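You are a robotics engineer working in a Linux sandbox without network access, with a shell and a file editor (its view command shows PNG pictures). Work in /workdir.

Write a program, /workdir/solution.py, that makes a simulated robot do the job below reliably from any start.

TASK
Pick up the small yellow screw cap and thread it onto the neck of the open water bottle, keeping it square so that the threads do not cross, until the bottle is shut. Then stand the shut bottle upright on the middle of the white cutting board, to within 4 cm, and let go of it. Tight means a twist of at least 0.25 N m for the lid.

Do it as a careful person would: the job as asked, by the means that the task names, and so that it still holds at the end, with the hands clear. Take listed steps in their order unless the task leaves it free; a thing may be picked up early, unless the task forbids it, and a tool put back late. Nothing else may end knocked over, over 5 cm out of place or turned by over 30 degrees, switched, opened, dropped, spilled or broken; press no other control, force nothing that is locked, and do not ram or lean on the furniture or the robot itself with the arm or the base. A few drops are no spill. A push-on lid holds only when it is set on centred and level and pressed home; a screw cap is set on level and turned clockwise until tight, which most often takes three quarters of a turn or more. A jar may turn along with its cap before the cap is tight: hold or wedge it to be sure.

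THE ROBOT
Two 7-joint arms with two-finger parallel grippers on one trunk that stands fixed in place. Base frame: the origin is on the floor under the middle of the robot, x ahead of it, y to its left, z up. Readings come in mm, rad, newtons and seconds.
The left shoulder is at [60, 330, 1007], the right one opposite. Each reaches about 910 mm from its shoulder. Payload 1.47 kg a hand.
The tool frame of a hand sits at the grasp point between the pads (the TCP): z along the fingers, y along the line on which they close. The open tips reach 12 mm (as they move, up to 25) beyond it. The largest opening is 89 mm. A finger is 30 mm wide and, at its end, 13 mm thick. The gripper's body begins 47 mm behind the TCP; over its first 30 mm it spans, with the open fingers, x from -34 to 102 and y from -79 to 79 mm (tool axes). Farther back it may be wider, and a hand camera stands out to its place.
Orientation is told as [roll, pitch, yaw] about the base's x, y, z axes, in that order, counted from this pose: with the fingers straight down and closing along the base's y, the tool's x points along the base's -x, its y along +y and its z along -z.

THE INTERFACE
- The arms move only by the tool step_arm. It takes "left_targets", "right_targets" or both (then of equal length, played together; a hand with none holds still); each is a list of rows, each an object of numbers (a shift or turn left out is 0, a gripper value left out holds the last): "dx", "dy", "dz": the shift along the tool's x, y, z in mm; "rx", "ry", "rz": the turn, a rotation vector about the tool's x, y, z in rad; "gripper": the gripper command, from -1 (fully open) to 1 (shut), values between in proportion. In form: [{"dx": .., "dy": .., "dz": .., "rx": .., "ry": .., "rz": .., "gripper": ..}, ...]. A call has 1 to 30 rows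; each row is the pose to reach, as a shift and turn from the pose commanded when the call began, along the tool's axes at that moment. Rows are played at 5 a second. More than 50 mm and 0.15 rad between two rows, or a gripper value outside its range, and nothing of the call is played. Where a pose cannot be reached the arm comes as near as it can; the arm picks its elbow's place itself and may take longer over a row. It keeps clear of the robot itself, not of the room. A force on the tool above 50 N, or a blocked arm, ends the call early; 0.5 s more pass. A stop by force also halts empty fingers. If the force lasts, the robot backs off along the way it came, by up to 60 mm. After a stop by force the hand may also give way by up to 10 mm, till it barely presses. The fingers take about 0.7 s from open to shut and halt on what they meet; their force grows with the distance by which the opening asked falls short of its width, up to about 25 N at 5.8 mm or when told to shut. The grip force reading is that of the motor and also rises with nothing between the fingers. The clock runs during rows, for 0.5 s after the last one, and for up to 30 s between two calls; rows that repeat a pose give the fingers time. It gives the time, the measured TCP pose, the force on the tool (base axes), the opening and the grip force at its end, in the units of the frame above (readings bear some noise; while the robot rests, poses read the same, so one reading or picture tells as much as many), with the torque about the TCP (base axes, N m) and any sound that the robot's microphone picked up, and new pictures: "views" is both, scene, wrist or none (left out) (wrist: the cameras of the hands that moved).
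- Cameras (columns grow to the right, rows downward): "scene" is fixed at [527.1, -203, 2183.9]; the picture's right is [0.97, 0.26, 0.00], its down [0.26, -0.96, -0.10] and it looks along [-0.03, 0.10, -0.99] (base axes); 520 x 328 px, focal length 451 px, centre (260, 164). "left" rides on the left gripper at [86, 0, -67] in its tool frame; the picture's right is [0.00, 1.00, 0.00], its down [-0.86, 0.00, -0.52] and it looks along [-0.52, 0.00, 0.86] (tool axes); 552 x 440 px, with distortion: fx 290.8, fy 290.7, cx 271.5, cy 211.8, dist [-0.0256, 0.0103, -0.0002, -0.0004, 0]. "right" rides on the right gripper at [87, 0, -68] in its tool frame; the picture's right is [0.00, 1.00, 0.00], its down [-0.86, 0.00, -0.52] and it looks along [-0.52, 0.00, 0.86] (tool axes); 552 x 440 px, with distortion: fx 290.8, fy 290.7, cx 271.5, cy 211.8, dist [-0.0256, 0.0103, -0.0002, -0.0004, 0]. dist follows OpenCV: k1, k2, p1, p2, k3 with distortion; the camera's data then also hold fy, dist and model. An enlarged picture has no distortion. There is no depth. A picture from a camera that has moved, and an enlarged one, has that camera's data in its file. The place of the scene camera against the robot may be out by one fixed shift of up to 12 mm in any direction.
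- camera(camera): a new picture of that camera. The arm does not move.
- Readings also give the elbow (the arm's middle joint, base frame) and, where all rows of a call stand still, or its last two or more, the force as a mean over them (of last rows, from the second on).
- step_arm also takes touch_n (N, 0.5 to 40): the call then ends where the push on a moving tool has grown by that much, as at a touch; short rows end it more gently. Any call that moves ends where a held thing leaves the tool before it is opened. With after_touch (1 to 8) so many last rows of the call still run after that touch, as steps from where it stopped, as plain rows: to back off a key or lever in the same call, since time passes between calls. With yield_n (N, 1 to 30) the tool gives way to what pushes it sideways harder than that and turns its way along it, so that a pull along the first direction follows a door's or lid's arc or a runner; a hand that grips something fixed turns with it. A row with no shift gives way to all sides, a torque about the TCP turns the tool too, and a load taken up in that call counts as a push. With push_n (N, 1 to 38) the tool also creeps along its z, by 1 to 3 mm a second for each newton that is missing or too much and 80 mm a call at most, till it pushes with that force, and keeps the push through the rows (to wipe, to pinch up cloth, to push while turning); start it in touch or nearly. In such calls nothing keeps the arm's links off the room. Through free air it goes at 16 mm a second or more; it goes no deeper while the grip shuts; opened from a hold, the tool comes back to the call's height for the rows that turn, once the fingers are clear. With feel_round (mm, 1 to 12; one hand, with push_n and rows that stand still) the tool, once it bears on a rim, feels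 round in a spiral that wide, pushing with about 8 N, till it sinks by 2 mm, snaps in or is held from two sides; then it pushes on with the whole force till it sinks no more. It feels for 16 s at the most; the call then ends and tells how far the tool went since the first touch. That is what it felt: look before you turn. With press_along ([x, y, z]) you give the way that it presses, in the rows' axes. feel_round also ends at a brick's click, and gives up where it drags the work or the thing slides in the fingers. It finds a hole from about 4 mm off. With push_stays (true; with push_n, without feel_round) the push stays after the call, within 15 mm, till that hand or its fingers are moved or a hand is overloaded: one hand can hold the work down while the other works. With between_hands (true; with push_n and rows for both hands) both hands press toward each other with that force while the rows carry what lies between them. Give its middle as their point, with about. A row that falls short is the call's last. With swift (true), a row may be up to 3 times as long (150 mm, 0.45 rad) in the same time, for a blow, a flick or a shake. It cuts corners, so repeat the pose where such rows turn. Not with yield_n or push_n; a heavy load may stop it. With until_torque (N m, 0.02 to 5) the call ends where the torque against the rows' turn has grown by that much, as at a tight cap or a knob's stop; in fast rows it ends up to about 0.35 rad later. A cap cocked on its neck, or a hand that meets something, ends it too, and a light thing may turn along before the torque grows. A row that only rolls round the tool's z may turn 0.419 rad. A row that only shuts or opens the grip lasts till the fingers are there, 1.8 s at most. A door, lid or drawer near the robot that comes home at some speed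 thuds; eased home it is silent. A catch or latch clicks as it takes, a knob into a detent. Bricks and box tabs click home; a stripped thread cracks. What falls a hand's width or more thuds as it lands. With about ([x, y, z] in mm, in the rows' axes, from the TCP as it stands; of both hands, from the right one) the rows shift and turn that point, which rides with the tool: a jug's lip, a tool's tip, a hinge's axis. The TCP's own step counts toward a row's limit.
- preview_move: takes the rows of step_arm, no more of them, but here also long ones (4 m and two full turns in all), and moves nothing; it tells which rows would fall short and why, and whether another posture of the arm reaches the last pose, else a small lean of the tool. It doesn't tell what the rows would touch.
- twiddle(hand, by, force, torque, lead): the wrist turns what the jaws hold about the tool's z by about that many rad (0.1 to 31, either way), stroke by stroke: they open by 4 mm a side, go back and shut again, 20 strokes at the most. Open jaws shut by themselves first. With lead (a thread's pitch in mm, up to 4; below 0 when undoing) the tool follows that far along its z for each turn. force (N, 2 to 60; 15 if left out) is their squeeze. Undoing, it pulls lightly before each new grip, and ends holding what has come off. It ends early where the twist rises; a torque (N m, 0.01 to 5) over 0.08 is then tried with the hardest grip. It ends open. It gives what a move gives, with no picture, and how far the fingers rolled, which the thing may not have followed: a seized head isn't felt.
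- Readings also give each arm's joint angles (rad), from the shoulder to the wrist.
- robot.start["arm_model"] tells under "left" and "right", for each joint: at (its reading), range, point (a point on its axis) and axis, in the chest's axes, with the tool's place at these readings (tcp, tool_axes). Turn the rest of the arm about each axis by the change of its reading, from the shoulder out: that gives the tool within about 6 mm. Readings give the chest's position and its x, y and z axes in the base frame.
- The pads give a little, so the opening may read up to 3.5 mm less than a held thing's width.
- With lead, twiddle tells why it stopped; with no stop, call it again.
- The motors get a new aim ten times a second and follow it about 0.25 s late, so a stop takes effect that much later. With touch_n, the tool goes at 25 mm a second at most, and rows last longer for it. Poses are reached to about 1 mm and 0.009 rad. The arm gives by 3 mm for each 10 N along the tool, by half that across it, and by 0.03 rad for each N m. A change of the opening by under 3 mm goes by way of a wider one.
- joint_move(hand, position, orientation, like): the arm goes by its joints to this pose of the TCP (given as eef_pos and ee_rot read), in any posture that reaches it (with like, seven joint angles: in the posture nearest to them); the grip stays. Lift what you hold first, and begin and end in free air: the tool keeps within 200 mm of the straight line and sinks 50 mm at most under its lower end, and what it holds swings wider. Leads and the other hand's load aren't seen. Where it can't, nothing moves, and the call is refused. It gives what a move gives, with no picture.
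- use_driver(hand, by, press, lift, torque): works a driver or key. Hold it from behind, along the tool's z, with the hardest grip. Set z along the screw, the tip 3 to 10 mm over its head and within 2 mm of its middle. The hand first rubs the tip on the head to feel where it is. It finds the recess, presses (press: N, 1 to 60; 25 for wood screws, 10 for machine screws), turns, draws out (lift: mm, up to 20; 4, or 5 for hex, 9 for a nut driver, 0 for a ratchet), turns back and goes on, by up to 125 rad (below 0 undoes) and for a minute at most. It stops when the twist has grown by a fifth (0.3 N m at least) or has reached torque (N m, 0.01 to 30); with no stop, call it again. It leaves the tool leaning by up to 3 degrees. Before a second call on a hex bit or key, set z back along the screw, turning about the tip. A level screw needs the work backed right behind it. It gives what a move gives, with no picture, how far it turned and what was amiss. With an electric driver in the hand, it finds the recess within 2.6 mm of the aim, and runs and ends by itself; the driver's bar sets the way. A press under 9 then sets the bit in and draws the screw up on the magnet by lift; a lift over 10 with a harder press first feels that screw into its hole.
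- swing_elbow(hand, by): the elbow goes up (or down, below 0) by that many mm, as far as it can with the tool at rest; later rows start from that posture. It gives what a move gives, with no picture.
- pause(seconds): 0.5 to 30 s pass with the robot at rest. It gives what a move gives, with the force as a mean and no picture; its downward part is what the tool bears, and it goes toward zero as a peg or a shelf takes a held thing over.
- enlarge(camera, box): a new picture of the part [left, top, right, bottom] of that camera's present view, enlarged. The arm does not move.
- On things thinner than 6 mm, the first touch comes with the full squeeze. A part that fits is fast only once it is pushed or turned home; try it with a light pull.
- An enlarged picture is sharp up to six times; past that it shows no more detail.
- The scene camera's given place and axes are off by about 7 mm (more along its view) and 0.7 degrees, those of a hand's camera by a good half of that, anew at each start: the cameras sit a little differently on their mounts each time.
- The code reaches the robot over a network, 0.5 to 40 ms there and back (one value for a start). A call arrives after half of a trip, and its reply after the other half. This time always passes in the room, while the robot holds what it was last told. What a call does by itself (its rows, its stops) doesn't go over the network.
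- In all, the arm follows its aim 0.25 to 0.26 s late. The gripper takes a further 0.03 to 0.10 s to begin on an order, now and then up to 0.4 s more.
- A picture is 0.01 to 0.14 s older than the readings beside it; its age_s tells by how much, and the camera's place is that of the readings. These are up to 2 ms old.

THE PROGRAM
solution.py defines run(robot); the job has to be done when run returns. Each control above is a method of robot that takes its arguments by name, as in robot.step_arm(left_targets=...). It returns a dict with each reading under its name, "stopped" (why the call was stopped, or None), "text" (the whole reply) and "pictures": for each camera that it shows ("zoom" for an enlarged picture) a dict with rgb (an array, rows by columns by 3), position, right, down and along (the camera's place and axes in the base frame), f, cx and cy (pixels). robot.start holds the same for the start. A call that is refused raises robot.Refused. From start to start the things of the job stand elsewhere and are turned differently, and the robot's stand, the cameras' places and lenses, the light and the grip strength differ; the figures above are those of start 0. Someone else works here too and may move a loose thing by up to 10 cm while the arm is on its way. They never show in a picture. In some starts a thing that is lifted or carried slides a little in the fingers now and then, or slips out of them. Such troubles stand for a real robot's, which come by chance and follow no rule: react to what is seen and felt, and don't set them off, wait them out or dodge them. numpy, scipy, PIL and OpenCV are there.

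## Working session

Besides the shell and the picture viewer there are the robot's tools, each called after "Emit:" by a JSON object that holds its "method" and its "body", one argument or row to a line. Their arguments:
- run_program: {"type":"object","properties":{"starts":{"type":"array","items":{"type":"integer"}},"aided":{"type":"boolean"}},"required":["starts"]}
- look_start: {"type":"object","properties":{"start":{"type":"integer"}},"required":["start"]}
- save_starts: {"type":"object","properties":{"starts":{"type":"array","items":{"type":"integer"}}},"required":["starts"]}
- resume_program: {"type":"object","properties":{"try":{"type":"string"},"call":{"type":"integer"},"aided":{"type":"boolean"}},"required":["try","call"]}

Start 0 reads:
t: 0.0
left_eef_pos: [388.8, 46.9, 1064.0]
left_ee_rot: [0.0, 0.0, 0.0]
left_ft_force: [0.9, -0.2, -0.1]
left_torque: [-0.03, 0.0, 0.02]
left_gripper_width: 88.9
left_grip_force: 0.0
left_joint angles: [0.627, -0.155, 0.079, 1.93, 0.012, 1.367, -2.442]
left_elbow: [64.1, 318.1, 1304.4]
right_eef_pos: [332.5, -206.6, 1171.6]
right_ee_rot: [0.0, 0.0, 0.0]
right_ft_force: [-0.5, 0.2, -0.9]
right_torque: [0.0, -0.02, 0.01]
right_gripper_width: 88.9
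right_grip_force: 0.0
right_joint angles: [1.183, -0.627, -0.449, 1.925, -0.264, 1.785, -2.388]
right_elbow: [27.7, -463.4, 1272.7]
chest position: [0.0, 0.1, 1006.8]
chest axes: [[1.0, 0.0, 0.0], [0.0, 1.0, 0.0], [0.0, 0.0, 1.0]]
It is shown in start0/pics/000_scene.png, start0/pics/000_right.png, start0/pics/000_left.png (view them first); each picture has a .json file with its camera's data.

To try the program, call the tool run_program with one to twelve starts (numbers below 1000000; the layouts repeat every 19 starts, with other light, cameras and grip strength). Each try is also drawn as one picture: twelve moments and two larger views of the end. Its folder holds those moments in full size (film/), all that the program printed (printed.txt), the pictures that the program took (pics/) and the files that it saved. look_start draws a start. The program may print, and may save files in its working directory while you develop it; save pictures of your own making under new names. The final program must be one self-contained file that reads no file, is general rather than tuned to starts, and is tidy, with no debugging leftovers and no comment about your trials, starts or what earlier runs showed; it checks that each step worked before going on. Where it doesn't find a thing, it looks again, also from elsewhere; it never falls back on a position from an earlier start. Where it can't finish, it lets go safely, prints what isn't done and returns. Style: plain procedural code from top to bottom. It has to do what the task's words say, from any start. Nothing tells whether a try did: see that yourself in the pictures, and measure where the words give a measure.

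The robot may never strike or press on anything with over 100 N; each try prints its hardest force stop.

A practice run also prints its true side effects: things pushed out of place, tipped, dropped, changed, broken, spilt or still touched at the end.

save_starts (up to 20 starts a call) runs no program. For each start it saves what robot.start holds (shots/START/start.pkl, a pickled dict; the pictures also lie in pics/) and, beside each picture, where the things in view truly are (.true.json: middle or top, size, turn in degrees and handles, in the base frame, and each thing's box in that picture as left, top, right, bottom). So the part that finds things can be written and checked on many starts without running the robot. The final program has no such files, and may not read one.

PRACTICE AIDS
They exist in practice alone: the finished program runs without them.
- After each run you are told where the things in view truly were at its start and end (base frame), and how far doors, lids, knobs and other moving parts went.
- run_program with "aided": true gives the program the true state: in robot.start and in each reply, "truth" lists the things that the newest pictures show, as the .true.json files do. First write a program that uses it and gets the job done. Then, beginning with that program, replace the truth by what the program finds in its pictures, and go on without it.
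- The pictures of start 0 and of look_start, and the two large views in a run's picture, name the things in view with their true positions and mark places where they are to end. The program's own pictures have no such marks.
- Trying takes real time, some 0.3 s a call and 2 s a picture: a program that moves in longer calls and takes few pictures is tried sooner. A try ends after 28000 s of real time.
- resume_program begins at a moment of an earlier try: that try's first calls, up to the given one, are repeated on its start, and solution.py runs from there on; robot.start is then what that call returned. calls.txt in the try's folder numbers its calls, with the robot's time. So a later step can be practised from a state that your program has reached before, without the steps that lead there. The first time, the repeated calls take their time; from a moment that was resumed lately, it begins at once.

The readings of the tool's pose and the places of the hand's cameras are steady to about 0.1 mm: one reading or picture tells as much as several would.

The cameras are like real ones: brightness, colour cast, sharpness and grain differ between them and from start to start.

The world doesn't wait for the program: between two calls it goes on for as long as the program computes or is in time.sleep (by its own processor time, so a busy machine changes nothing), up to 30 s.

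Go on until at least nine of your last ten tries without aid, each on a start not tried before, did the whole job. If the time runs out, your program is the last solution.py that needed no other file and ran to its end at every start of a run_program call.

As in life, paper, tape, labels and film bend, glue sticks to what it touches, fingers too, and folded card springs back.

```bash
cd /workdir; ls -laR . | head -50; cat start0/pics/*.json; python3 -c "import cv2, scipy, numpy, PIL; print(cv2.__version__, scipy.__version__, numpy.__version__, PIL.__version__)"; nproc; free -g
```

```text
.:
total 16
drwxr-xr-x  4 agent agent 4096 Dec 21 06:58 .
drwxr-xr-x 22 root  root  4096 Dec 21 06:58 ..
drwxr-xr-x  2 agent agent 4096 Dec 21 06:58 pics
drwxr-xr-x  3 agent agent 4096 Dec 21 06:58 start0

./pics:
total 8
drwxr-xr-x 2 agent agent 4096 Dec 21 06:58 .
drwxr-xr-x 4 agent agent 4096 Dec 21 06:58 ..

./start0:
total 12
drwxr-xr-x 3 agent agent 4096 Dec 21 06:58 .
drwxr-xr-x 4 agent agent 4096 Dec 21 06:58 ..
drwxr-xr-x 2 agent agent 4096 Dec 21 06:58 pics

./start0/pics:
total 804
drwxr-xr-x 2 agent agent   4096 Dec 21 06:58 .
drwxr-xr-x 3 agent agent   4096 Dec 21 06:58 ..
-rw-r--r-- 1 agent agent    272 Jan  1  1970 000_left.json
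-rw-r--r-- 1 agent agent 288696 Jan  1  1970 000_left.png
-rw-r--r-- 1 agent agent    275 Jan  1  1970 000_right.json
-rw-r--r-- 1 agent agent 279099 Jan  1  1970 000_right.png
-rw-r--r-- 1 agent agent    193 Jan  1  1970 000_scene.json
-rw-r--r-- 1 agent agent 226706 Jan  1  1970 000_scene.png
{"position": [301.9, 46.8, 1131.6], "right": [0.0011, 1.0, 0.0001], "down": [0.8567, -0.001, 0.5159], "along": [0.5159, -0.0005, -0.8567], "f": 290.8, "cx": 271.5, "cy": 211.8, "fy": 290.7, "dist": [-0.0256, 0.0103, -0.0002, -0.0004, 0], "model": "radial", "age_s": 0.039}{"position": [245.1, -206.9, 1239.0], "right": [0.0011, 1.0, 0.0004], "down": [0.8565, -0.0012, 0.5161], "along": [0.5161, -0.0003, -0.8565], "f": 290.8, "cx": 271.5, "cy": 211.8, "fy": 290.7, "dist": [-0.0256, 0.0103, -0.0002, -0.0004, 0], "model": "radial", "age_s": 0.029}{"position": [527.1, -203.0, 2183.9], "right": [0.9664, 0.2571, 0.0], "down": [0.2557, -0.9612, -0.1035], "along": [-0.0266, 0.1, -0.9946], "f": 450.6, "cx": 260.0, "cy": 164.0, "age_s": 0.094}4.12.0 1.16.1 2.3.5 12.3.0
2
               total        used        free      shared  buff/cache   available
Mem:               3           0           3           0           0           3
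Swap:              0           0           0
```

View /workdir/start0/pics/000_scene.png

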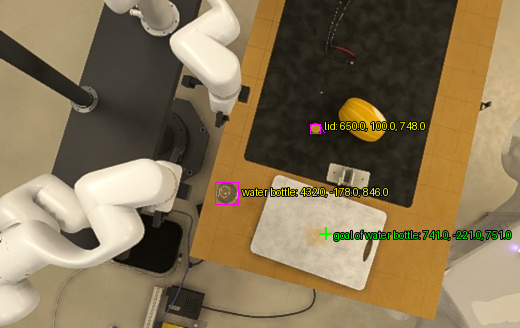

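View /workdir/start0/pics/000_right.png

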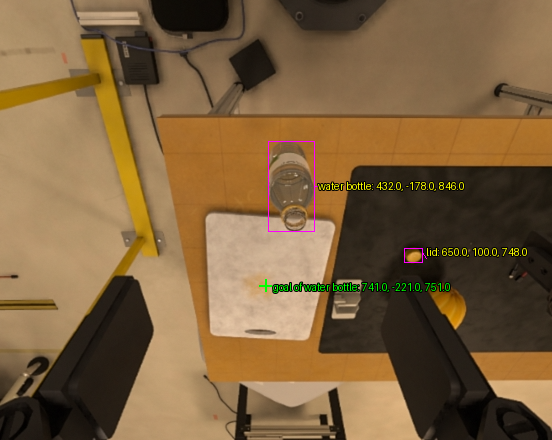

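View /workdir/start0/pics/000_left.png

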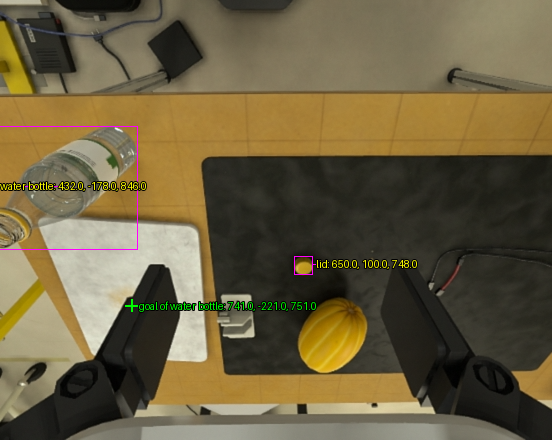

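Emit:
{"method": "save_starts", "body": {
  "starts": [0,1,2,3,4,5,6,7,8,9,10,11,12,13,14,15,16,17,18]
}}

```text
shots/0: start.pkl, pics/000_scene.true.json, pics/000_right.true.json, pics/000_left.true.json
shots/1: start.pkl, pics/000_scene.true.json, pics/000_right.true.json, pics/000_left.true.json
shots/2: start.pkl, pics/000_scene.true.json, pics/000_right.true.json, pics/000_left.true.json
shots/3: start.pkl, pics/000_scene.true.json, pics/000_right.true.json, pics/000_left.true.json
shots/4: start.pkl, pics/000_scene.true.json, pics/000_right.true.json, pics/000_left.true.json
shots/5: start.pkl, pics/000_scene.true.json, pics/000_right.true.json, pics/000_left.true.json
shots/6: start.pkl, pics/000_scene.true.json, pics/000_right.true.json, pics/000_left.true.json
shots/7: start.pkl, pics/000_scene.true.json, pics/000_right.true.json, pics/000_left.true.json
shots/8: start.pkl, pics/000_scene.true.json, pics/000_right.true.json, pics/000_left.true.json
shots/9: start.pkl, pics/000_scene.true.json, pics/000_right.true.json, pics/000_left.true.json
shots/10: start.pkl, pics/000_scene.true.json, pics/000_right.true.json, pics/000_left.true.json
shots/11: start.pkl, pics/000_scene.true.json, pics/000_right.true.json, pics/000_left.true.json
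shots/12: start.pkl, pics/000_scene.true.json, pics/000_right.true.json, pics/000_left.true.json
shots/13: start.pkl, pics/000_scene.true.json, pics/000_right.true.json, pics/000_left.true.json
shots/14: start.pkl, pics/000_scene.true.json, pics/000_right.true.json, pics/000_left.true.json
shots/15: start.pkl, pics/000_scene.true.json, pics/000_right.true.json, pics/000_left.true.json
shots/16: start.pkl, pics/000_scene.true.json, pics/000_right.true.json, pics/000_left.true.json
shots/17: start.pkl, pics/000_scene.true.json, pics/000_right.true.json, pics/000_left.true.json
shots/18: start.pkl, pics/000_scene.true.json, pics/000_right.true.json, pics/000_left.true.json
```

```bash
cd /workdir; ls -R shots/0; cat shots/0/pics/*.true.json; python3 -c "
import pickle, numpy as np
d=pickle.load(open('shots/0/start.pkl','rb'))
def show(d,ind=0):
    for k,v in d.items():
        if isinstance(v,dict):
            print(' '*ind+k+':'); show(v,ind+2)
        elif isinstance(v,np.ndarray) and v.size>30: print(' '*ind+k,v.shape,v.dtype)
        else: print(' '*ind+k,repr(v))
show(d)
"
```

```text
shots/0:
pics
start.pkl

shots/0/pics:
000_left.json
000_left.png
000_left.true.json
000_right.json
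000_right.png
000_right.true.json
000_scene.json
000_scene.png
000_scene.true.json
{"time_s": 0.0, "things": [{"name": "water bottle", "centre": [432.0, -178.0, 846.0], "size": [64.0, 64.0, 213.0], "yaw": 11.0, "tilt": 0, "foot_top_z": [740.0, 953.0], "box": [-15, 126, 137, 249]}, {"name": "board", "top": [741.0, -221.0, 751.0], "size": [350.0, 234.0], "yaw": -5.0}, {"name": "lid", "centre": [650.0, 100.0, 748.0], "size": [32.0, 32.0, 13.0], "yaw": -180.0, "tilt": 0, "foot_top_z": [742.0, 755.0], "box": [294, 256, 312, 274]}]}{"time_s": 0.0, "things": [{"name": "water bottle", "centre": [432.0, -178.0, 846.0], "size": [64.0, 64.0, 213.0], "yaw": 11.0, "tilt": 0, "foot_top_z": [740.0, 953.0], "box": [268, 141, 314, 231]}, {"name": "board", "top": [741.0, -221.0, 751.0], "size": [350.0, 234.0], "yaw": -5.0}, {"name": "lid", "centre": [650.0, 100.0, 748.0], "size": [32.0, 32.0, 13.0], "yaw": -180.0, "tilt": 0, "foot_top_z": [742.0, 755.0], "box": [404, 248, 422, 262]}]}{"time_s": 0.0, "things": [{"name": "water bottle", "centre": [432.0, -178.0, 846.0], "size": [64.0, 64.0, 213.0], "yaw": 11.0, "tilt": 0, "foot_top_z": [740.0, 953.0], "box": [215, 182, 238, 204]}, {"name": "board", "top": [741.0, -221.0, 751.0], "size": [350.0, 234.0], "yaw": -5.0}, {"name": "lid", "centre": [650.0, 100.0, 748.0], "size": [32.0, 32.0, 13.0], "yaw": -180.0, "tilt": 0, "foot_top_z": [742.0, 755.0], "box": [310, 124, 320, 133]}]}stopped None
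text 't: 0.0\nleft_eef_pos: [388.8, 46.9, 1064.0]\nleft_ee_rot: [0.0, 0.0, 0.0]\nleft_ft_force: [0.9, -0.2, -0.1]\nleft_torque: [-0.03, 0.0, 0.02]\nleft_gripper_width: 88.9\nleft_grip_force: 0.0\nleft_joint angles: [0.627, -0.155, 0.079, 1.93, 0.012, 1.367, -2.442]\nleft_elbow: [64.1, 318.1, 1304.4]\nright_eef_pos: [332.5, -206.6, 1171.6]\nright_ee_rot: [0.0, 0.0, 0.0]\nright_ft_force: [-0.5, 0.2, -0.9]\nright_torque: [0.0, -0.02, 0.01]\nright_gripper_width: 88.9\nright_grip_force: 0.0\nright_joint angles: [1.183, -0.627, -0.449, 1.925, -0.264, 1.785, -2.388]\nright_elbow: [27.7, -463.4, 1272.7]\nchest position: [0.0, 0.1, 1006.8]\nchest axes: [[1.0, 0.0, 0.0], [0.0, 1.0, 0.0], [0.0, 0.0, 1.0]]'
t 0.0
left_eef_pos [388.8, 46.9, 1064.0]
left_ee_rot [0.0, 0.0, 0.0]
left_ft_force [0.9, -0.2, -0.1]
left_torque [-0.03, 0.0, 0.02]
left_gripper_width 88.9
left_grip_force 0.0
left_joint angles [0.627, -0.155, 0.079, 1.93, 0.012, 1.367, -2.442]
left_elbow [64.1, 318.1, 1304.4]
right_eef_pos [332.5, -206.6, 1171.6]
right_ee_rot [0.0, 0.0, 0.0]
right_ft_force [-0.5, 0.2, -0.9]
right_torque [0.0, -0.02, 0.01]
right_gripper_width 88.9
right_grip_force 0.0
right_joint angles [1.183, -0.627, -0.449, 1.925, -0.264, 1.785, -2.388]
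right_elbow [27.7, -463.4, 1272.7]
chest position [0.0, 0.1, 1006.8]
chest axes [[1.0, 0.0, 0.0], [0.0, 1.0, 0.0], [0.0, 0.0, 1.0]]
pictures:
  scene:
    position array([ 527.1, -203. , 2183.9])
    right array([0.9664, 0.2571, 0.    ])
    down array([ 0.2557, -0.9612, -0.1035])
    along array([-0.0266,  0.1   , -0.9946])
    f 450.6
    cx 260.0
    cy 164.0
    age_s 0.094
    rgb (328, 520, 3) uint8
  right:
    position array([ 245.1, -206.9, 1239. ])
    right array([1.1e-03, 1.0e+00, 4.0e-04])
    down array([ 0.8565, -0.0012,  0.5161])
    along array([ 5.161e-01, -3.000e-04, -8.565e-01])
    f 290.8
    cx 271.5
    cy 211.8
    fy 290.7
    dist array([-0.0256,  0.0103, -0.0002, -0.0004,  0.    ])
    model 'radial'
    age_s 0.029
    rgb (440, 552, 3) uint8
  left:
    position array([ 301.9,   46.8, 1131.6])
    right array([1.1e-03, 1.0e+00, 1.0e-04])
    down array([ 0.8567, -0.001 ,  0.5159])
    along array([ 5.159e-01, -5.000e-04, -8.567e-01])
    f 290.8
    cx 271.5
    cy 211.8
    fy 290.7
    dist array([-0.0256,  0.0103, -0.0002, -0.0004,  0.    ])
    model 'radial'
    age_s 0.039
    rgb (440, 552, 3) uint8
arm_model:
  left:
    at [0.62588, -0.15499, 0.07784, 1.93016, 0.01222, 1.36607, -2.44102]
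    range [[-3.05433, 3.05433], [-2.02458, 2.05949], [-3.05433, 3.05433], [-0.05236, 3.15905], [-3.05433, 3.05433], [-1.65806, 3.10669], [-3.05433, 3.05433]]
    point [[60.0, 330.0, 0.0], [60.0, 330.0, 0.0], [23.3, 356.5, 289.5], [62.8, 322.9, 297.6], [330.7, 95.9, 303.8], [330.7, 95.9, 303.8], [388.8, 46.9, 206.8]]
    axis [[0.0, 0.0, -1.0], [0.5859, 0.8104, 0.0], [0.1252, -0.0905, -0.988], [0.6464, 0.7629, 0.012], [-0.7486, 0.631, 0.2034], [0.6445, 0.7646, 0.0], [0.0001, -0.0001, 1.0]]
    slides [False, False, False, False, False, False, False]
    tcp [388.8, 46.9, 57.0]
    tool_axes [[-1.0, -0.0001, 0.0001], [-0.0001, 1.0, 0.0001], [-0.0001, 0.0001, -1.0]]
  right:
    at [1.18298, -0.6257, -0.44907, 1.9258, -0.26337, 1.7853, -2.38831]
    range [[-3.05433, 3.05433], [-2.02458, 2.05949], [-3.05433, 3.05433], [-0.05236, 3.15905], [-3.05433, 3.05433], [-1.65806, 3.10669], [-3.05433, 3.05433]]
    point [[60.0, -330.0, 0.0], [60.0, -330.0, 0.0], [-4.9, -488.9, 237.5], [30.7, -462.0, 265.2], [277.0, -258.7, 411.3], [277.0, -258.7, 411.3], [332.4, -206.7, 314.3]]
    axis [[0.0, 0.0, 1.0], [-0.9257, 0.3782, 0.0], [-0.2215, -0.5422, 0.8105], [-0.7009, 0.6664, 0.2542], [0.7127, 0.6683, 0.213], [-0.684, 0.7295, -0.0001], [0.0002, 0.0001, -1.0]]
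    slides [False, False, False, False, False, False, False]
    tcp [332.5, -206.7, 164.5]
    tool_axes [[-1.0, 0.0, -0.0002], [0.0, 1.0, 0.0001], [0.0002, 0.0001, -1.0]]
```

```bash
cd /workdir; python3 -c "
import pickle, json, numpy as np, cv2
for s in range(19):
    d=pickle.load(open(f'shots/{s}/start.pkl','rb'))
    t=json.load(open(f'shots/{s}/pics/000_scene.true.json'))
    print(s, 'L',d['left_eef_pos'],d['left_ee_rot'],'R',d['right_eef_pos'],d['right_ee_rot'], 'chest', d['chest position'], 'scene',d['pictures']['scene']['position'], d['pictures']['scene']['f'], d['pictures']['scene']['rgb'].shape)
    for th in t['things']: print('    ',th)
ims=[]
for s in range(19):
    d=pickle.load(open(f'shots/{s}/start.pkl','rb'))
    im=d['pictures']['scene']['rgb'][:,:,::-1].copy()
    im=cv2.resize(im,(520,328))
    cv2.putText(im,str(s),(5,25),0,0.9,(0,0,255),2)
    ims.append(im)
ims.append(ims[0]*0)
cv2.imwrite('pics/m_scene_a.png',np.vstack([np.hstack(ims[i*3:i*3+3]) for i in range(3)]))
cv2.imwrite('pics/m_scene_b.png',np.vstack([np.hstack((ims+[ims[-1]]*2)[9+i*3:9+i*3+3]) for i in range(4)]))
"
```

```text
0 L [388.8, 46.9, 1064.0] [0.0, 0.0, 0.0] R [332.5, -206.6, 1171.6] [0.0, 0.0, 0.0] chest [0.0, 0.1, 1006.8] scene [ 527.1 -203.  2183.9] 450.6 (328, 520, 3)
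     {'name': 'water bottle', 'centre': [432.0, -178.0, 846.0], 'size': [64.0, 64.0, 213.0], 'yaw': 11.0, 'tilt': 0, 'foot_top_z': [740.0, 953.0], 'box': [215, 182, 238, 204]}
     {'name': 'board', 'top': [741.0, -221.0, 751.0], 'size': [350.0, 234.0], 'yaw': -5.0}
     {'name': 'lid', 'centre': [650.0, 100.0, 748.0], 'size': [32.0, 32.0, 13.0], 'yaw': -180.0, 'tilt': 0, 'foot_top_z': [742.0, 755.0], 'box': [310, 124, 320, 133]}
1 L [366.4, 137.4, 1161.8] [0.0, 0.001, 0.0] R [353.4, -168.4, 1174.1] [0.0, 0.0, 0.0] chest [0.1, -0.1, 1007.0] scene [ 756.1 -234.4 1809.6] 301.3 (328, 520, 3)
     {'name': 'water bottle', 'centre': [365.0, 97.0, 846.0], 'size': [64.0, 64.0, 213.0], 'yaw': 60.0, 'tilt': 0, 'foot_top_z': [740.0, 953.0], 'box': [257, 124, 276, 162]}
     {'name': 'board', 'top': [674.0, -243.0, 751.0], 'size': [350.0, 234.0], 'yaw': 0.0}
2 L [332.0, 207.6, 1157.1] [0.0, 0.0, 0.0] R [360.0, -154.4, 1154.3] [0.0, 0.0, 0.0] chest [-0.0, 0.1, 1007.1] scene [-710.1 1550.4 1459.5] 450.6 (328, 520, 3)
     {'name': 'water bottle', 'centre': [468.0, 145.0, 848.0], 'size': [64.0, 64.0, 213.0], 'yaw': -97.0, 'tilt': 0, 'foot_top_z': [742.0, 955.0], 'box': [265, 165, 280, 215]}
     {'name': 'board', 'top': [734.0, -250.0, 751.0], 'size': [350.0, 234.0], 'yaw': 165.0}
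3 L [390.6, 27.5, 1063.9] [-0.001, 0.0, 0.0] R [344.5, -309.1, 1153.2] [0.002, -0.002, 0.002] chest [0.0, -0.0, 1007.0] scene [ 646.1  434.  1532. ] 369.6 (328, 520, 3)
     {'name': 'water bottle', 'centre': [446.0, -193.0, 846.0], 'size': [64.0, 64.0, 213.0], 'yaw': -164.0, 'tilt': 0, 'foot_top_z': [740.0, 953.0], 'box': [244, 137, 270, 207]}
     {'name': 'board', 'top': [630.0, -250.0, 752.0], 'size': [350.0, 234.0], 'yaw': -90.0}
     {'name': 'lid', 'centre': [600.0, 100.0, 748.0], 'size': [32.0, 32.0, 13.0], 'yaw': 180.0, 'tilt': 0, 'foot_top_z': [742.0, 755.0], 'box': [226, 307, 241, 324]}
4 L [328.2, 213.7, 1174.9] [0.0, 0.0, 0.0] R [382.5, -84.1, 1124.1] [0.0, 0.0, 0.0] chest [-0.1, -0.0, 1007.1] scene [ 486.6  302.3 1784.4] 413.6 (328, 520, 3)
     {'name': 'water bottle', 'centre': [466.0, 245.0, 848.0], 'size': [64.0, 64.0, 213.0], 'yaw': 103.0, 'tilt': 0, 'foot_top_z': [742.0, 955.0], 'box': [259, 265, 289, 297]}
     {'name': 'board', 'top': [720.0, -169.0, 751.0], 'size': [350.0, 234.0], 'yaw': -180.0}
5 L [408.3, 218.3, 1089.3] [0.0, 0.0, 0.0] R [355.9, -163.4, 1093.7] [0.0, 0.0, -0.002] chest [-0.1, 0.0, 1007.0] scene [ 527.9   31.3 1793.9] 450.6 (328, 520, 3)
     {'name': 'water bottle', 'centre': [498.0, 76.0, 848.0], 'size': [64.0, 64.0, 213.0], 'yaw': 150.0, 'tilt': 0, 'foot_top_z': [742.0, 955.0], 'box': [264, 209, 297, 242]}
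     {'name': 'board', 'top': [689.0, -255.0, 751.0], 'size': [350.0, 234.0], 'yaw': -179.0}
     {'name': 'lid', 'centre': [600.0, 100.0, 748.0], 'size': [32.0, 32.0, 13.0], 'yaw': 180.0, 'tilt': 0, 'foot_top_z': [742.0, 755.0], 'box': [237, 248, 251, 262]}
     {'name': 'lead sleeve', 'centre': [595.0, 383.0, 745.0], 'size': [16.0, 8.0, 7.0], 'yaw': -177.0, 'tilt': 0, 'foot_top_z': [742.0, 749.0]}
     {'name': 'data lead plug', 'centre': [656.0, 345.0, 745.0], 'size': [24.0, 10.0, 7.0], 'yaw': -179.0, 'tilt': 0, 'foot_top_z': [742.0, 749.0]}
     {'name': 'red lead', 'centre': [635.0, 380.0, 745.0], 'corners': [[665.0, 371.0, 745.0], [665.0, 371.0, 745.0], [603.0, 383.0, 745.0], [603.0, 383.0, 745.0]], 'top_z': 745.0}
     {'name': 'part-peeled melon', 'centre': [734.0, 155.0, 794.0], 'size': [151.0, 105.0, 104.0], 'yaw': 157.0, 'tilt': 2, 'foot_top_z': [740.0, 848.0], 'box': [164, 285, 237, 328]}
6 L [362.8, 148.0, 1159.9] [0.0, 0.0, 0.0] R [380.6, -91.6, 1162.8] [0.0, 0.0, 0.0] chest [-0.1, 0.0, 1007.1] scene [ 548.5  132.4 2147.3] 450.6 (328, 520, 3)
     {'name': 'water bottle', 'centre': [542.0, 179.0, 848.0], 'size': [64.0, 64.0, 213.0], 'yaw': 8.0, 'tilt': 0, 'foot_top_z': [742.0, 955.0], 'box': [248, 239, 272, 263]}
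     {'name': 'board', 'top': [539.0, -265.0, 751.0], 'size': [350.0, 234.0], 'yaw': -175.0}
7 L [343.0, 188.7, 1127.6] [0.0, 0.0, 0.0] R [378.9, -98.5, 1129.1] [0.0, 0.0, 0.0] chest [0.1, -0.1, 1007.1] scene [ 426.7  118.4 1782. ] 357.7 (328, 520, 3)
     {'name': 'water bottle', 'centre': [501.0, 118.0, 848.0], 'size': [64.0, 64.0, 213.0], 'yaw': -14.0, 'tilt': 0, 'foot_top_z': [742.0, 955.0], 'box': [225, 196, 251, 222]}
     {'name': 'board', 'top': [701.0, -168.0, 751.0], 'size': [350.0, 234.0], 'yaw': 161.0}
8 L [327.7, 214.4, 1141.9] [0.0, 0.0, 0.0] R [381.6, -88.0, 1171.5] [0.0, 0.0, 0.0] chest [0.0, -0.0, 1007.1] scene [ 548.7  151.3 1797.2] 450.6 (328, 520, 3)
     {'name': 'water bottle', 'centre': [576.0, 149.0, 848.0], 'size': [64.0, 64.0, 213.0], 'yaw': 8.0, 'tilt': 0, 'foot_top_z': [742.0, 955.0], 'box': [218, 239, 251, 272]}
     {'name': 'board', 'top': [672.0, -171.0, 751.0], 'size': [350.0, 234.0], 'yaw': 166.0}
9 L [382.2, 85.3, 1185.0] [0.0, 0.0, 0.0] R [362.4, -148.4, 1120.5] [0.0, 0.0, 0.0] chest [-0.1, -0.2, 1007.0] scene [ 397.   -44.6 1772.8] 290.2 (328, 520, 3)
     {'name': 'water bottle', 'centre': [426.0, -59.0, 846.0], 'size': [64.0, 64.0, 213.0], 'yaw': -15.0, 'tilt': 0, 'foot_top_z': [740.0, 953.0], 'box': [250, 169, 271, 190]}
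     {'name': 'board', 'top': [630.0, -200.0, 752.0], 'size': [350.0, 234.0], 'yaw': -90.0}
10 L [357.5, 160.2, 1100.9] [0.0, 0.0, 0.0] R [360.4, -152.3, 1123.7] [0.0, 0.0, 0.0] chest [-0.1, -0.2, 1006.8] scene [ 484.9   52.5 2123.1] 450.6 (328, 520, 3)
     {'name': 'water bottle', 'centre': [501.0, 115.0, 848.0], 'size': [64.0, 64.0, 213.0], 'yaw': 103.0, 'tilt': 0, 'foot_top_z': [742.0, 955.0], 'box': [255, 222, 278, 247]}
     {'name': 'board', 'top': [559.0, -225.0, 751.0], 'size': [350.0, 234.0], 'yaw': -170.0}
     {'name': 'lid', 'centre': [600.0, 150.0, 748.0], 'size': [32.0, 32.0, 13.0], 'yaw': 180.0, 'tilt': 0, 'foot_top_z': [742.0, 755.0], 'box': [238, 255, 249, 266]}
     {'name': 'plastic board', 'centre': [559.0, -225.0, 745.0], 'size': [380.0, 260.0, 11.0], 'yaw': -170.0, 'tilt': 0, 'foot_top_z': [740.0, 751.0], 'box': [120, 78, 265, 217]}
11 L [335.9, 201.2, 1128.8] [0.0, 0.0, 0.0] R [385.4, -69.2, 1113.4] [0.0, 0.0, 0.0] chest [0.1, 0.2, 1006.8] scene [ 530.9  160.2 2108.6] 450.6 (328, 520, 3)
     {'name': 'water bottle', 'centre': [481.0, 163.0, 848.0], 'size': [64.0, 64.0, 213.0], 'yaw': 102.0, 'tilt': 0, 'foot_top_z': [742.0, 955.0], 'box': [258, 204, 281, 228]}
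     {'name': 'board', 'top': [506.0, -214.0, 751.0], 'size': [350.0, 234.0], 'yaw': 2.0}
     {'name': 'plastic board', 'centre': [506.0, -214.0, 745.0], 'size': [380.0, 260.0, 11.0], 'yaw': 2.0, 'tilt': 0, 'foot_top_z': [740.0, 751.0], 'box': [112, 59, 252, 197]}
12 L [307.7, 241.9, 1179.5] [-0.002, 0.0, 0.0] R [381.9, -87.5, 1131.3] [0.0, 0.0, 0.0] chest [-0.0, -0.1, 1007.1] scene [  85.3 -742.4 1152.3] 396.7 (328, 520, 3)
     {'name': 'water bottle', 'centre': [509.0, 244.0, 848.0], 'size': [64.0, 64.0, 213.0], 'yaw': -72.0, 'tilt': 0, 'foot_top_z': [742.0, 955.0], 'box': [215, 106, 239, 182]}
     {'name': 'board', 'top': [630.0, -200.0, 752.0], 'size': [350.0, 234.0], 'yaw': -90.0}
13 L [385.4, 68.9, 1142.6] [0.0, 0.0, 0.0] R [317.0, -230.0, 1185.2] [0.0, 0.0, 0.0] chest [0.1, -0.0, 1007.1] scene [-172.1 -441.9 1375.9] 450.6 (328, 520, 3)
     {'name': 'water bottle', 'centre': [406.0, -221.0, 846.0], 'size': [64.0, 64.0, 213.0], 'yaw': -112.0, 'tilt': 0, 'foot_top_z': [740.0, 953.0], 'box': [302, 203, 343, 315]}
     {'name': 'board', 'top': [630.0, -250.0, 752.0], 'size': [350.0, 234.0], 'yaw': -90.0}
     {'name': 'lid', 'centre': [600.0, 100.0, 748.0], 'size': [32.0, 32.0, 13.0], 'yaw': -180.0, 'tilt': 0, 'foot_top_z': [742.0, 755.0], 'box': [226, 193, 238, 204]}
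14 L [334.0, 204.7, 1195.4] [0.0, 0.0, 0.0] R [384.4, -74.7, 1093.3] [0.0, 0.0, 0.0] chest [-0.0, -0.1, 1007.0] scene [ 493.4   66.3 1792.7] 448.5 (328, 520, 3)
     {'name': 'water bottle', 'centre': [479.0, 107.0, 848.0], 'size': [64.0, 64.0, 213.0], 'yaw': 103.0, 'tilt': 0, 'foot_top_z': [742.0, 955.0], 'box': [240, 186, 271, 218]}
     {'name': 'board', 'top': [691.0, -157.0, 751.0], 'size': [350.0, 234.0], 'yaw': 2.0}
15 L [366.1, 139.4, 1162.1] [0.0, 0.0, 0.0] R [376.7, -107.6, 1169.5] [0.0, 0.0, 0.0] chest [-0.1, 0.1, 1006.9] scene [ 434.1   20.9 2175.1] 450.6 (328, 520, 3)
     {'name': 'water bottle', 'centre': [444.0, 114.0, 848.0], 'size': [64.0, 64.0, 213.0], 'yaw': 35.0, 'tilt': 0, 'foot_top_z': [742.0, 955.0], 'box': [228, 210, 251, 233]}
     {'name': 'board', 'top': [612.0, -278.0, 751.0], 'size': [350.0, 234.0], 'yaw': -4.0}
16 L [337.0, 199.4, 1187.4] [0.0, 0.0, 0.0] R [459.8, -50.5, 1115.7] [0.0, 0.0, 0.0] chest [0.0, -0.2, 1006.9] scene [ 238.  -748.3 1413.8] 315.5 (328, 520, 3)
     {'name': 'water bottle', 'centre': [440.0, 260.0, 848.0], 'size': [64.0, 64.0, 213.0], 'yaw': -64.0, 'tilt': 0, 'foot_top_z': [742.0, 955.0], 'box': [224, 104, 242, 160]}
     {'name': 'board', 'top': [647.0, -211.0, 751.0], 'size': [350.0, 234.0], 'yaw': 163.0}
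     {'name': 'lid', 'centre': [600.0, 150.0, 748.0], 'size': [32.0, 32.0, 13.0], 'yaw': -180.0, 'tilt': 0, 'foot_top_z': [742.0, 755.0], 'box': [279, 160, 287, 167]}
     {'name': 'plastic board', 'centre': [647.0, -211.0, 745.0], 'size': [380.0, 260.0, 11.0], 'yaw': 163.0, 'tilt': 0, 'foot_top_z': [740.0, 751.0], 'box': [274, 198, 427, 270]}
17 L [383.0, 259.8, 1127.9] [0.0, 0.0, 0.0] R [382.0, -86.5, 1095.2] [0.0, 0.0, 0.0] chest [0.2, 0.1, 1007.2] scene [ 583.3  223.3 2155.3] 450.6 (328, 520, 3)
     {'name': 'water bottle', 'centre': [502.0, 221.0, 848.0], 'size': [64.0, 64.0, 213.0], 'yaw': 108.0, 'tilt': 0, 'foot_top_z': [742.0, 955.0], 'box': [275, 226, 299, 249]}
     {'name': 'board', 'top': [705.0, -207.0, 751.0], 'size': [350.0, 234.0], 'yaw': -180.0}
     {'name': 'lid', 'centre': [600.0, 150.0, 748.0], 'size': [32.0, 32.0, 13.0], 'yaw': 180.0, 'tilt': 0, 'foot_top_z': [742.0, 755.0], 'box': [242, 226, 252, 236]}
18 L [357.4, 159.8, 1089.3] [0.0, 0.0, 0.0] R [383.2, -80.2, 1104.8] [0.0, 0.0, 0.0] chest [0.1, -0.2, 1006.9] scene [ 523.8   90.1 2127.7] 450.6 (328, 520, 3)
     {'name': 'water bottle', 'centre': [479.0, 137.0, 848.0], 'size': [64.0, 64.0, 213.0], 'yaw': 66.0, 'tilt': 0, 'foot_top_z': [742.0, 955.0], 'box': [269, 198, 294, 221]}
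     {'name': 'board', 'top': [630.0, -200.0, 752.0], 'size': [350.0, 234.0], 'yaw': -90.0}
     {'name': 'lid', 'centre': [600.0, 150.0, 748.0], 'size': [32.0, 32.0, 13.0], 'yaw': 180.0, 'tilt': 0, 'foot_top_z': [742.0, 755.0], 'box': [246, 233, 256, 243]}
```

View /workdir/pics/m_scene_a.png

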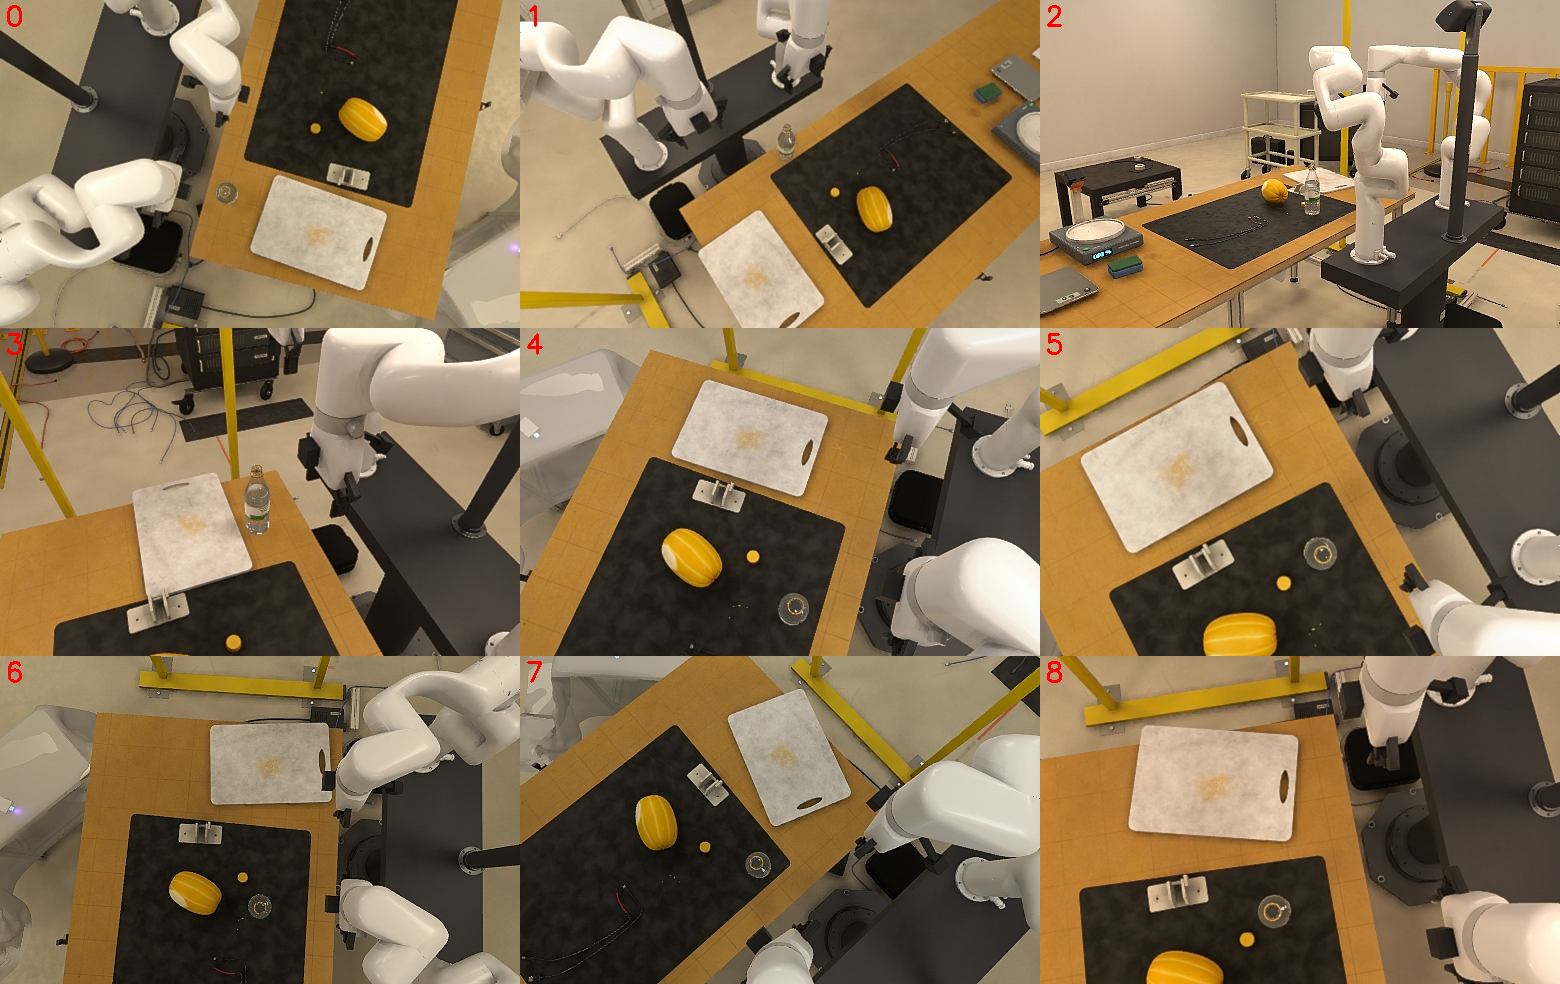

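View /workdir/pics/m_scene_b.png

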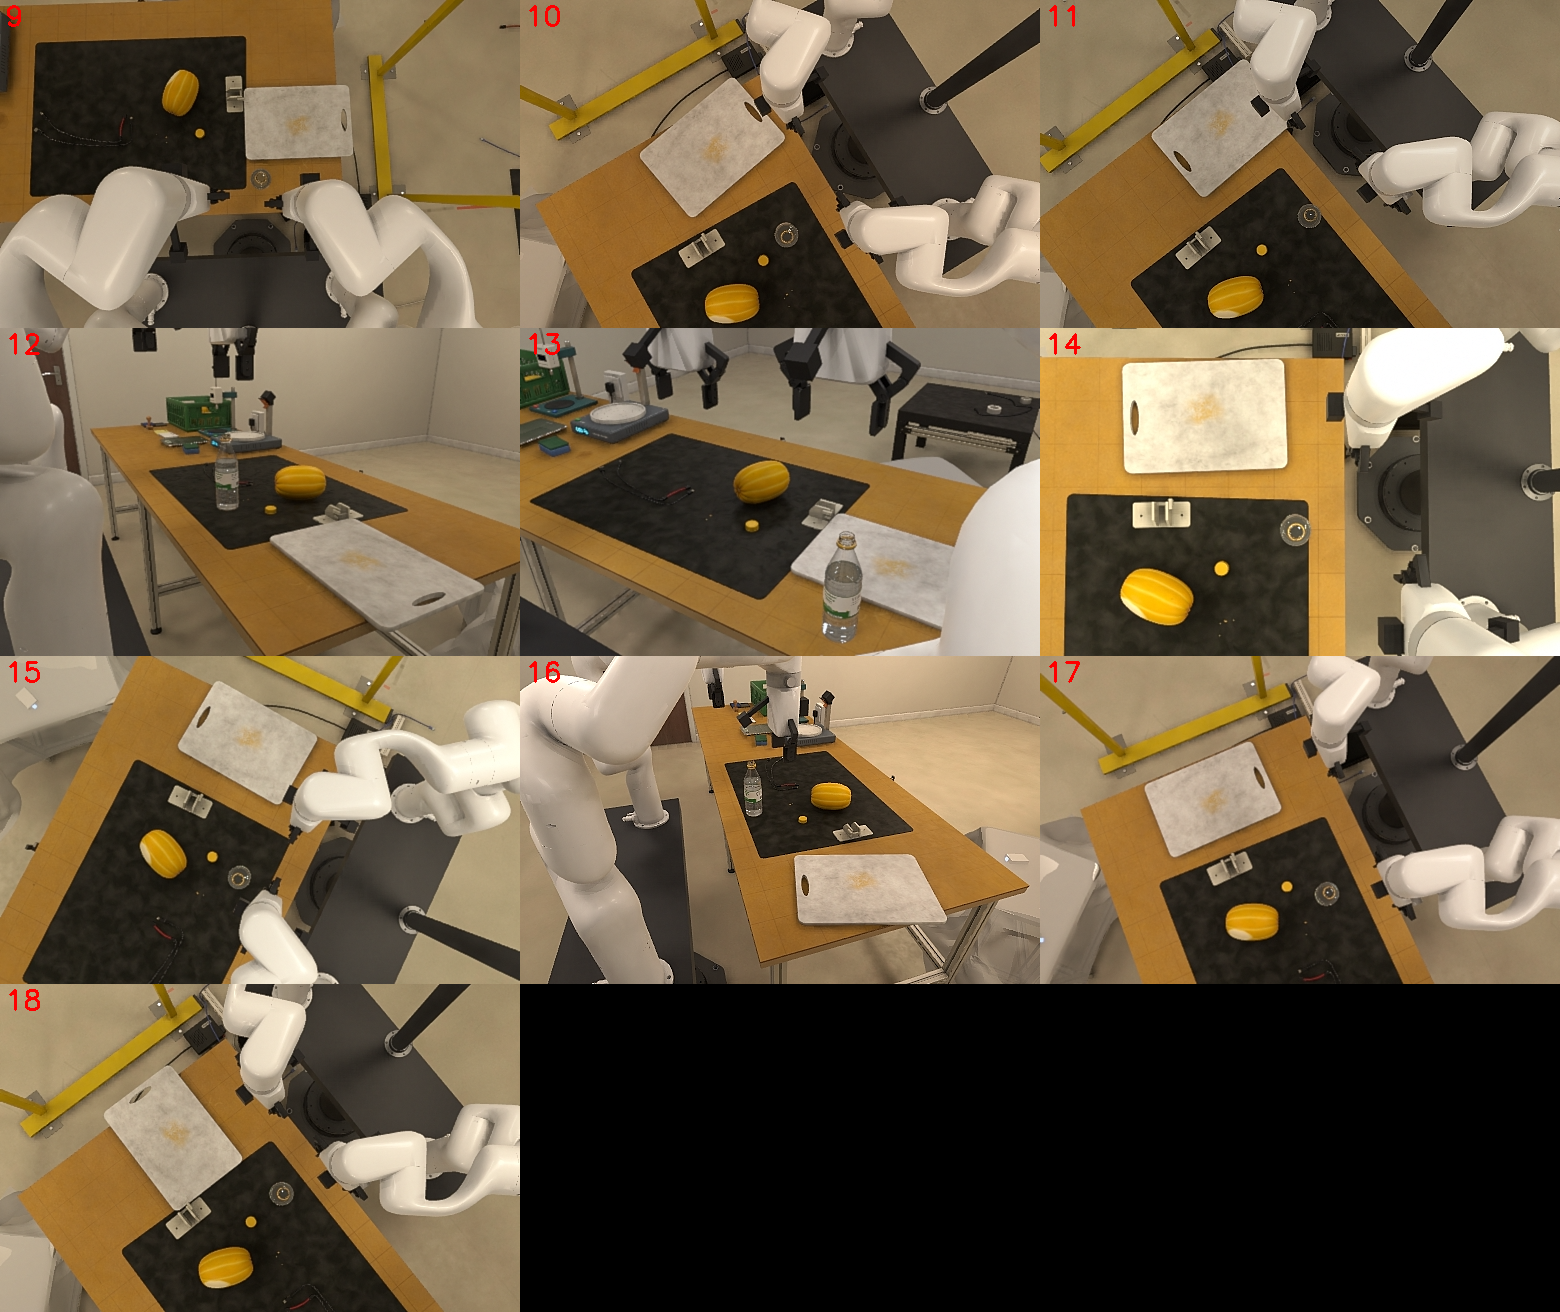

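```bash
cd /workdir; python3 -c "
import pickle, json, numpy as np, cv2
for cam in ['left','right']:
  ims=[]
  for s in range(19):
    d=pickle.load(open(f'shots/{s}/start.pkl','rb'))
    im=d['pictures'][cam]['rgb'][:,:,::-1].copy()
    p=d['pictures'][cam]
    if cam=='left':
        print(s,im.shape,p['f'],p.get('fy'),p['cx'],p['cy'],p.get('dist'),p.get('model'),p['position']-np.array(d[cam+'_eef_pos']),p['along'])
        L={}
        for c in ['left','right','scene']:
            for th in json.load(open(f'shots/{s}/pics/000_{c}.true.json'))['things']:
                L[th['name']]=th
        print('    ',{k:(v.get('centre',v.get('top')),v.get('yaw'),v.get('tilt')) for k,v in L.items()})
    im=cv2.resize(im,(414,330),interpolation=cv2.INTER_AREA)
    cv2.putText(im,str(s),(5,25),0,0.9,(0,0,255),2)
    ims.append(im)
  ims.append(ims[0]*0)
  cv2.imwrite(f'pics/m_{cam}.png',np.vstack([np.hstack(ims[i*5:i*5+5]) for i in range(4)]))
"
```

```text
0 (440, 552, 3) 290.8 290.7 271.5 211.8 [-0.0256  0.0103 -0.0002 -0.0004  0.    ] radial [-86.9  -0.1  67.6] [ 5.159e-01 -5.000e-04 -8.567e-01]
     {'water bottle': ([432.0, -178.0, 846.0], 11.0, 0), 'board': ([741.0, -221.0, 751.0], -5.0, None), 'lid': ([650.0, 100.0, 748.0], -180.0, 0)}
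1 (440, 552, 3) 290.8 290.7 271.5 211.8 [-0.0256  0.0103 -0.0002 -0.0004  0.    ] radial [-86.5  -0.1  67.7] [ 5.175e-01  3.000e-04 -8.557e-01]
     {'water bottle': ([365.0, 97.0, 846.0], 60.0, 0), 'board': ([674.0, -243.0, 751.0], 0.0, None)}
2 (440, 552, 3) 290.8 290.7 271.5 211.8 [-0.0256  0.0103 -0.0002 -0.0004  0.    ] radial [-86.3  -0.3  67.9] [ 5.169e-01  1.000e-04 -8.560e-01]
     {'water bottle': ([468.0, 145.0, 848.0], -97.0, 0), 'board': ([734.0, -250.0, 751.0], 165.0, None)}
3 (440, 552, 3) 290.8 290.7 271.5 211.8 [-0.0256  0.0103 -0.0002 -0.0004  0.    ] radial [-86.3  -0.2  68.3] [ 0.5181 -0.0016 -0.8553]
     {'water bottle': ([446.0, -193.0, 846.0], -164.0, 0), 'board': ([630.0, -250.0, 752.0], -90.0, None), 'lid': ([600.0, 100.0, 748.0], 180.0, 0)}
4 (440, 552, 3) 290.8 290.7 271.5 211.8 [-0.0256  0.0103 -0.0002 -0.0004  0.    ] radial [-86.    0.1  68.1] [ 5.154e-01 -2.000e-04 -8.570e-01]
     {'water bottle': ([466.0, 245.0, 848.0], 103.0, 0), 'board': ([720.0, -169.0, 751.0], -180.0, None)}
5 (440, 552, 3) 290.8 290.7 271.5 211.8 [-0.0256  0.0103 -0.0002 -0.0004  0.    ] radial [-87.2  -0.2  67.7] [ 0.5177 -0.0023 -0.8555]
     {'water bottle': ([498.0, 76.0, 848.0], 150.0, 0), 'board': ([689.0, -255.0, 751.0], -179.0, None), 'lid': ([600.0, 100.0, 748.0], 180.0, 0), 'lead sleeve': ([595.0, 383.0, 745.0], -177.0, 0), 'data lead plug': ([656.0, 345.0, 745.0], -179.0, 0), 'red lead': ([635.0, 380.0, 745.0], None, None), 'part-peeled melon': ([734.0, 155.0, 794.0], 157.0, 2)}
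6 (440, 552, 3) 290.8 290.7 271.5 211.8 [-0.0256  0.0103 -0.0002 -0.0004  0.    ] radial [-87.   -0.6  68.3] [ 5.169e-01  6.000e-04 -8.561e-01]
     {'water bottle': ([542.0, 179.0, 848.0], 8.0, 0), 'board': ([539.0, -265.0, 751.0], -175.0, None)}
7 (440, 552, 3) 290.8 290.7 271.5 211.8 [-0.0256  0.0103 -0.0002 -0.0004  0.    ] radial [-86.2  -0.1  67.9] [ 0.5178 -0.0015 -0.8556]
     {'water bottle': ([501.0, 118.0, 848.0], -14.0, 0), 'board': ([701.0, -168.0, 751.0], 161.0, None)}
8 (440, 552, 3) 290.8 290.7 271.5 211.8 [-0.0256  0.0103 -0.0002 -0.0004  0.    ] radial [-87.    0.3  68.3] [ 0.5167 -0.002  -0.8562]
     {'water bottle': ([576.0, 149.0, 848.0], 8.0, 0), 'board': ([672.0, -171.0, 751.0], 166.0, None)}
9 (440, 552, 3) 290.8 290.7 271.5 211.8 [-0.0256  0.0103 -0.0002 -0.0004  0.    ] radial [-86.9   0.2  68. ] [ 0.5162 -0.0012 -0.8565]
     {'water bottle': ([426.0, -59.0, 846.0], -15.0, 0), 'board': ([630.0, -200.0, 752.0], -90.0, None)}
10 (440, 552, 3) 290.8 290.7 271.5 211.8 [-0.0256  0.0103 -0.0002 -0.0004  0.    ] radial [-86.6  -0.6  68.2] [ 0.5182 -0.0009 -0.8553]
     {'water bottle': ([501.0, 115.0, 848.0], 103.0, 0), 'board': ([559.0, -225.0, 751.0], -170.0, None), 'lid': ([600.0, 150.0, 748.0], 180.0, 0), 'plastic board': ([559.0, -225.0, 745.0], -170.0, 0)}
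11 (440, 552, 3) 290.8 290.7 271.5 211.8 [-0.0256  0.0103 -0.0002 -0.0004  0.    ] radial [-86.5   0.7  68.1] [ 0.5173  0.002  -0.8558]
     {'water bottle': ([481.0, 163.0, 848.0], 102.0, 0), 'board': ([506.0, -214.0, 751.0], 2.0, None), 'plastic board': ([506.0, -214.0, 745.0], 2.0, 0)}
12 (440, 552, 3) 290.8 290.7 271.5 211.8 [-0.0256  0.0103 -0.0002 -0.0004  0.    ] radial [-86.6   0.1  68. ] [ 0.5171 -0.0013 -0.8559]
     {'water bottle': ([509.0, 244.0, 848.0], -72.0, 0), 'board': ([630.0, -200.0, 752.0], -90.0, None)}
13 (440, 552, 3) 290.8 290.7 271.5 211.8 [-0.0256  0.0103 -0.0002 -0.0004  0.    ] radial [-86.1   0.1  68.2] [ 5.176e-01 -3.000e-04 -8.556e-01]
     {'water bottle': ([406.0, -221.0, 846.0], -112.0, 0), 'board': ([630.0, -250.0, 752.0], -90.0, None), 'lid': ([600.0, 100.0, 748.0], -180.0, 0)}
14 (440, 552, 3) 290.8 290.7 271.5 211.8 [-0.0256  0.0103 -0.0002 -0.0004  0.    ] radial [-87.1   0.   67.7] [ 5.164e-01  6.000e-04 -8.563e-01]
     {'water bottle': ([479.0, 107.0, 848.0], 103.0, 0), 'board': ([691.0, -157.0, 751.0], 2.0, None)}
15 (440, 552, 3) 290.8 290.7 271.5 211.8 [-0.0256  0.0103 -0.0002 -0.0004  0.    ] radial [-86.2   0.5  68.2] [ 0.5175 -0.001  -0.8557]
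     {'water bottle': ([444.0, 114.0, 848.0], 35.0, 0), 'board': ([612.0, -278.0, 751.0], -4.0, None)}
16 (440, 552, 3) 290.8 290.7 271.5 211.8 [-0.0256  0.0103 -0.0002 -0.0004  0.    ] radial [-86.2   0.1  68. ] [ 0.5169  0.0009 -0.856 ]
     {'water bottle': ([440.0, 260.0, 848.0], -64.0, 0), 'board': ([647.0, -211.0, 751.0], 163.0, None), 'lid': ([600.0, 150.0, 748.0], -180.0, 0), 'plastic board': ([647.0, -211.0, 745.0], 163.0, 0)}
17 (440, 552, 3) 290.8 290.7 271.5 211.8 [-0.0256  0.0103 -0.0002 -0.0004  0.    ] radial [-88.4   0.2  66.8] [ 5.164e-01 -5.000e-04 -8.563e-01]
     {'water bottle': ([502.0, 221.0, 848.0], 108.0, 0), 'board': ([705.0, -207.0, 751.0], -180.0, None), 'lid': ([600.0, 150.0, 748.0], 180.0, 0)}
18 (440, 552, 3) 290.8 290.7 271.5 211.8 [-0.0256  0.0103 -0.0002 -0.0004  0.    ] radial [-86.4   0.5  68. ] [ 0.5152  0.0012 -0.8571]
     {'water bottle': ([479.0, 137.0, 848.0], 66.0, 0), 'board': ([630.0, -200.0, 752.0], -90.0, None), 'lid': ([600.0, 150.0, 748.0], 180.0, 0)}
```

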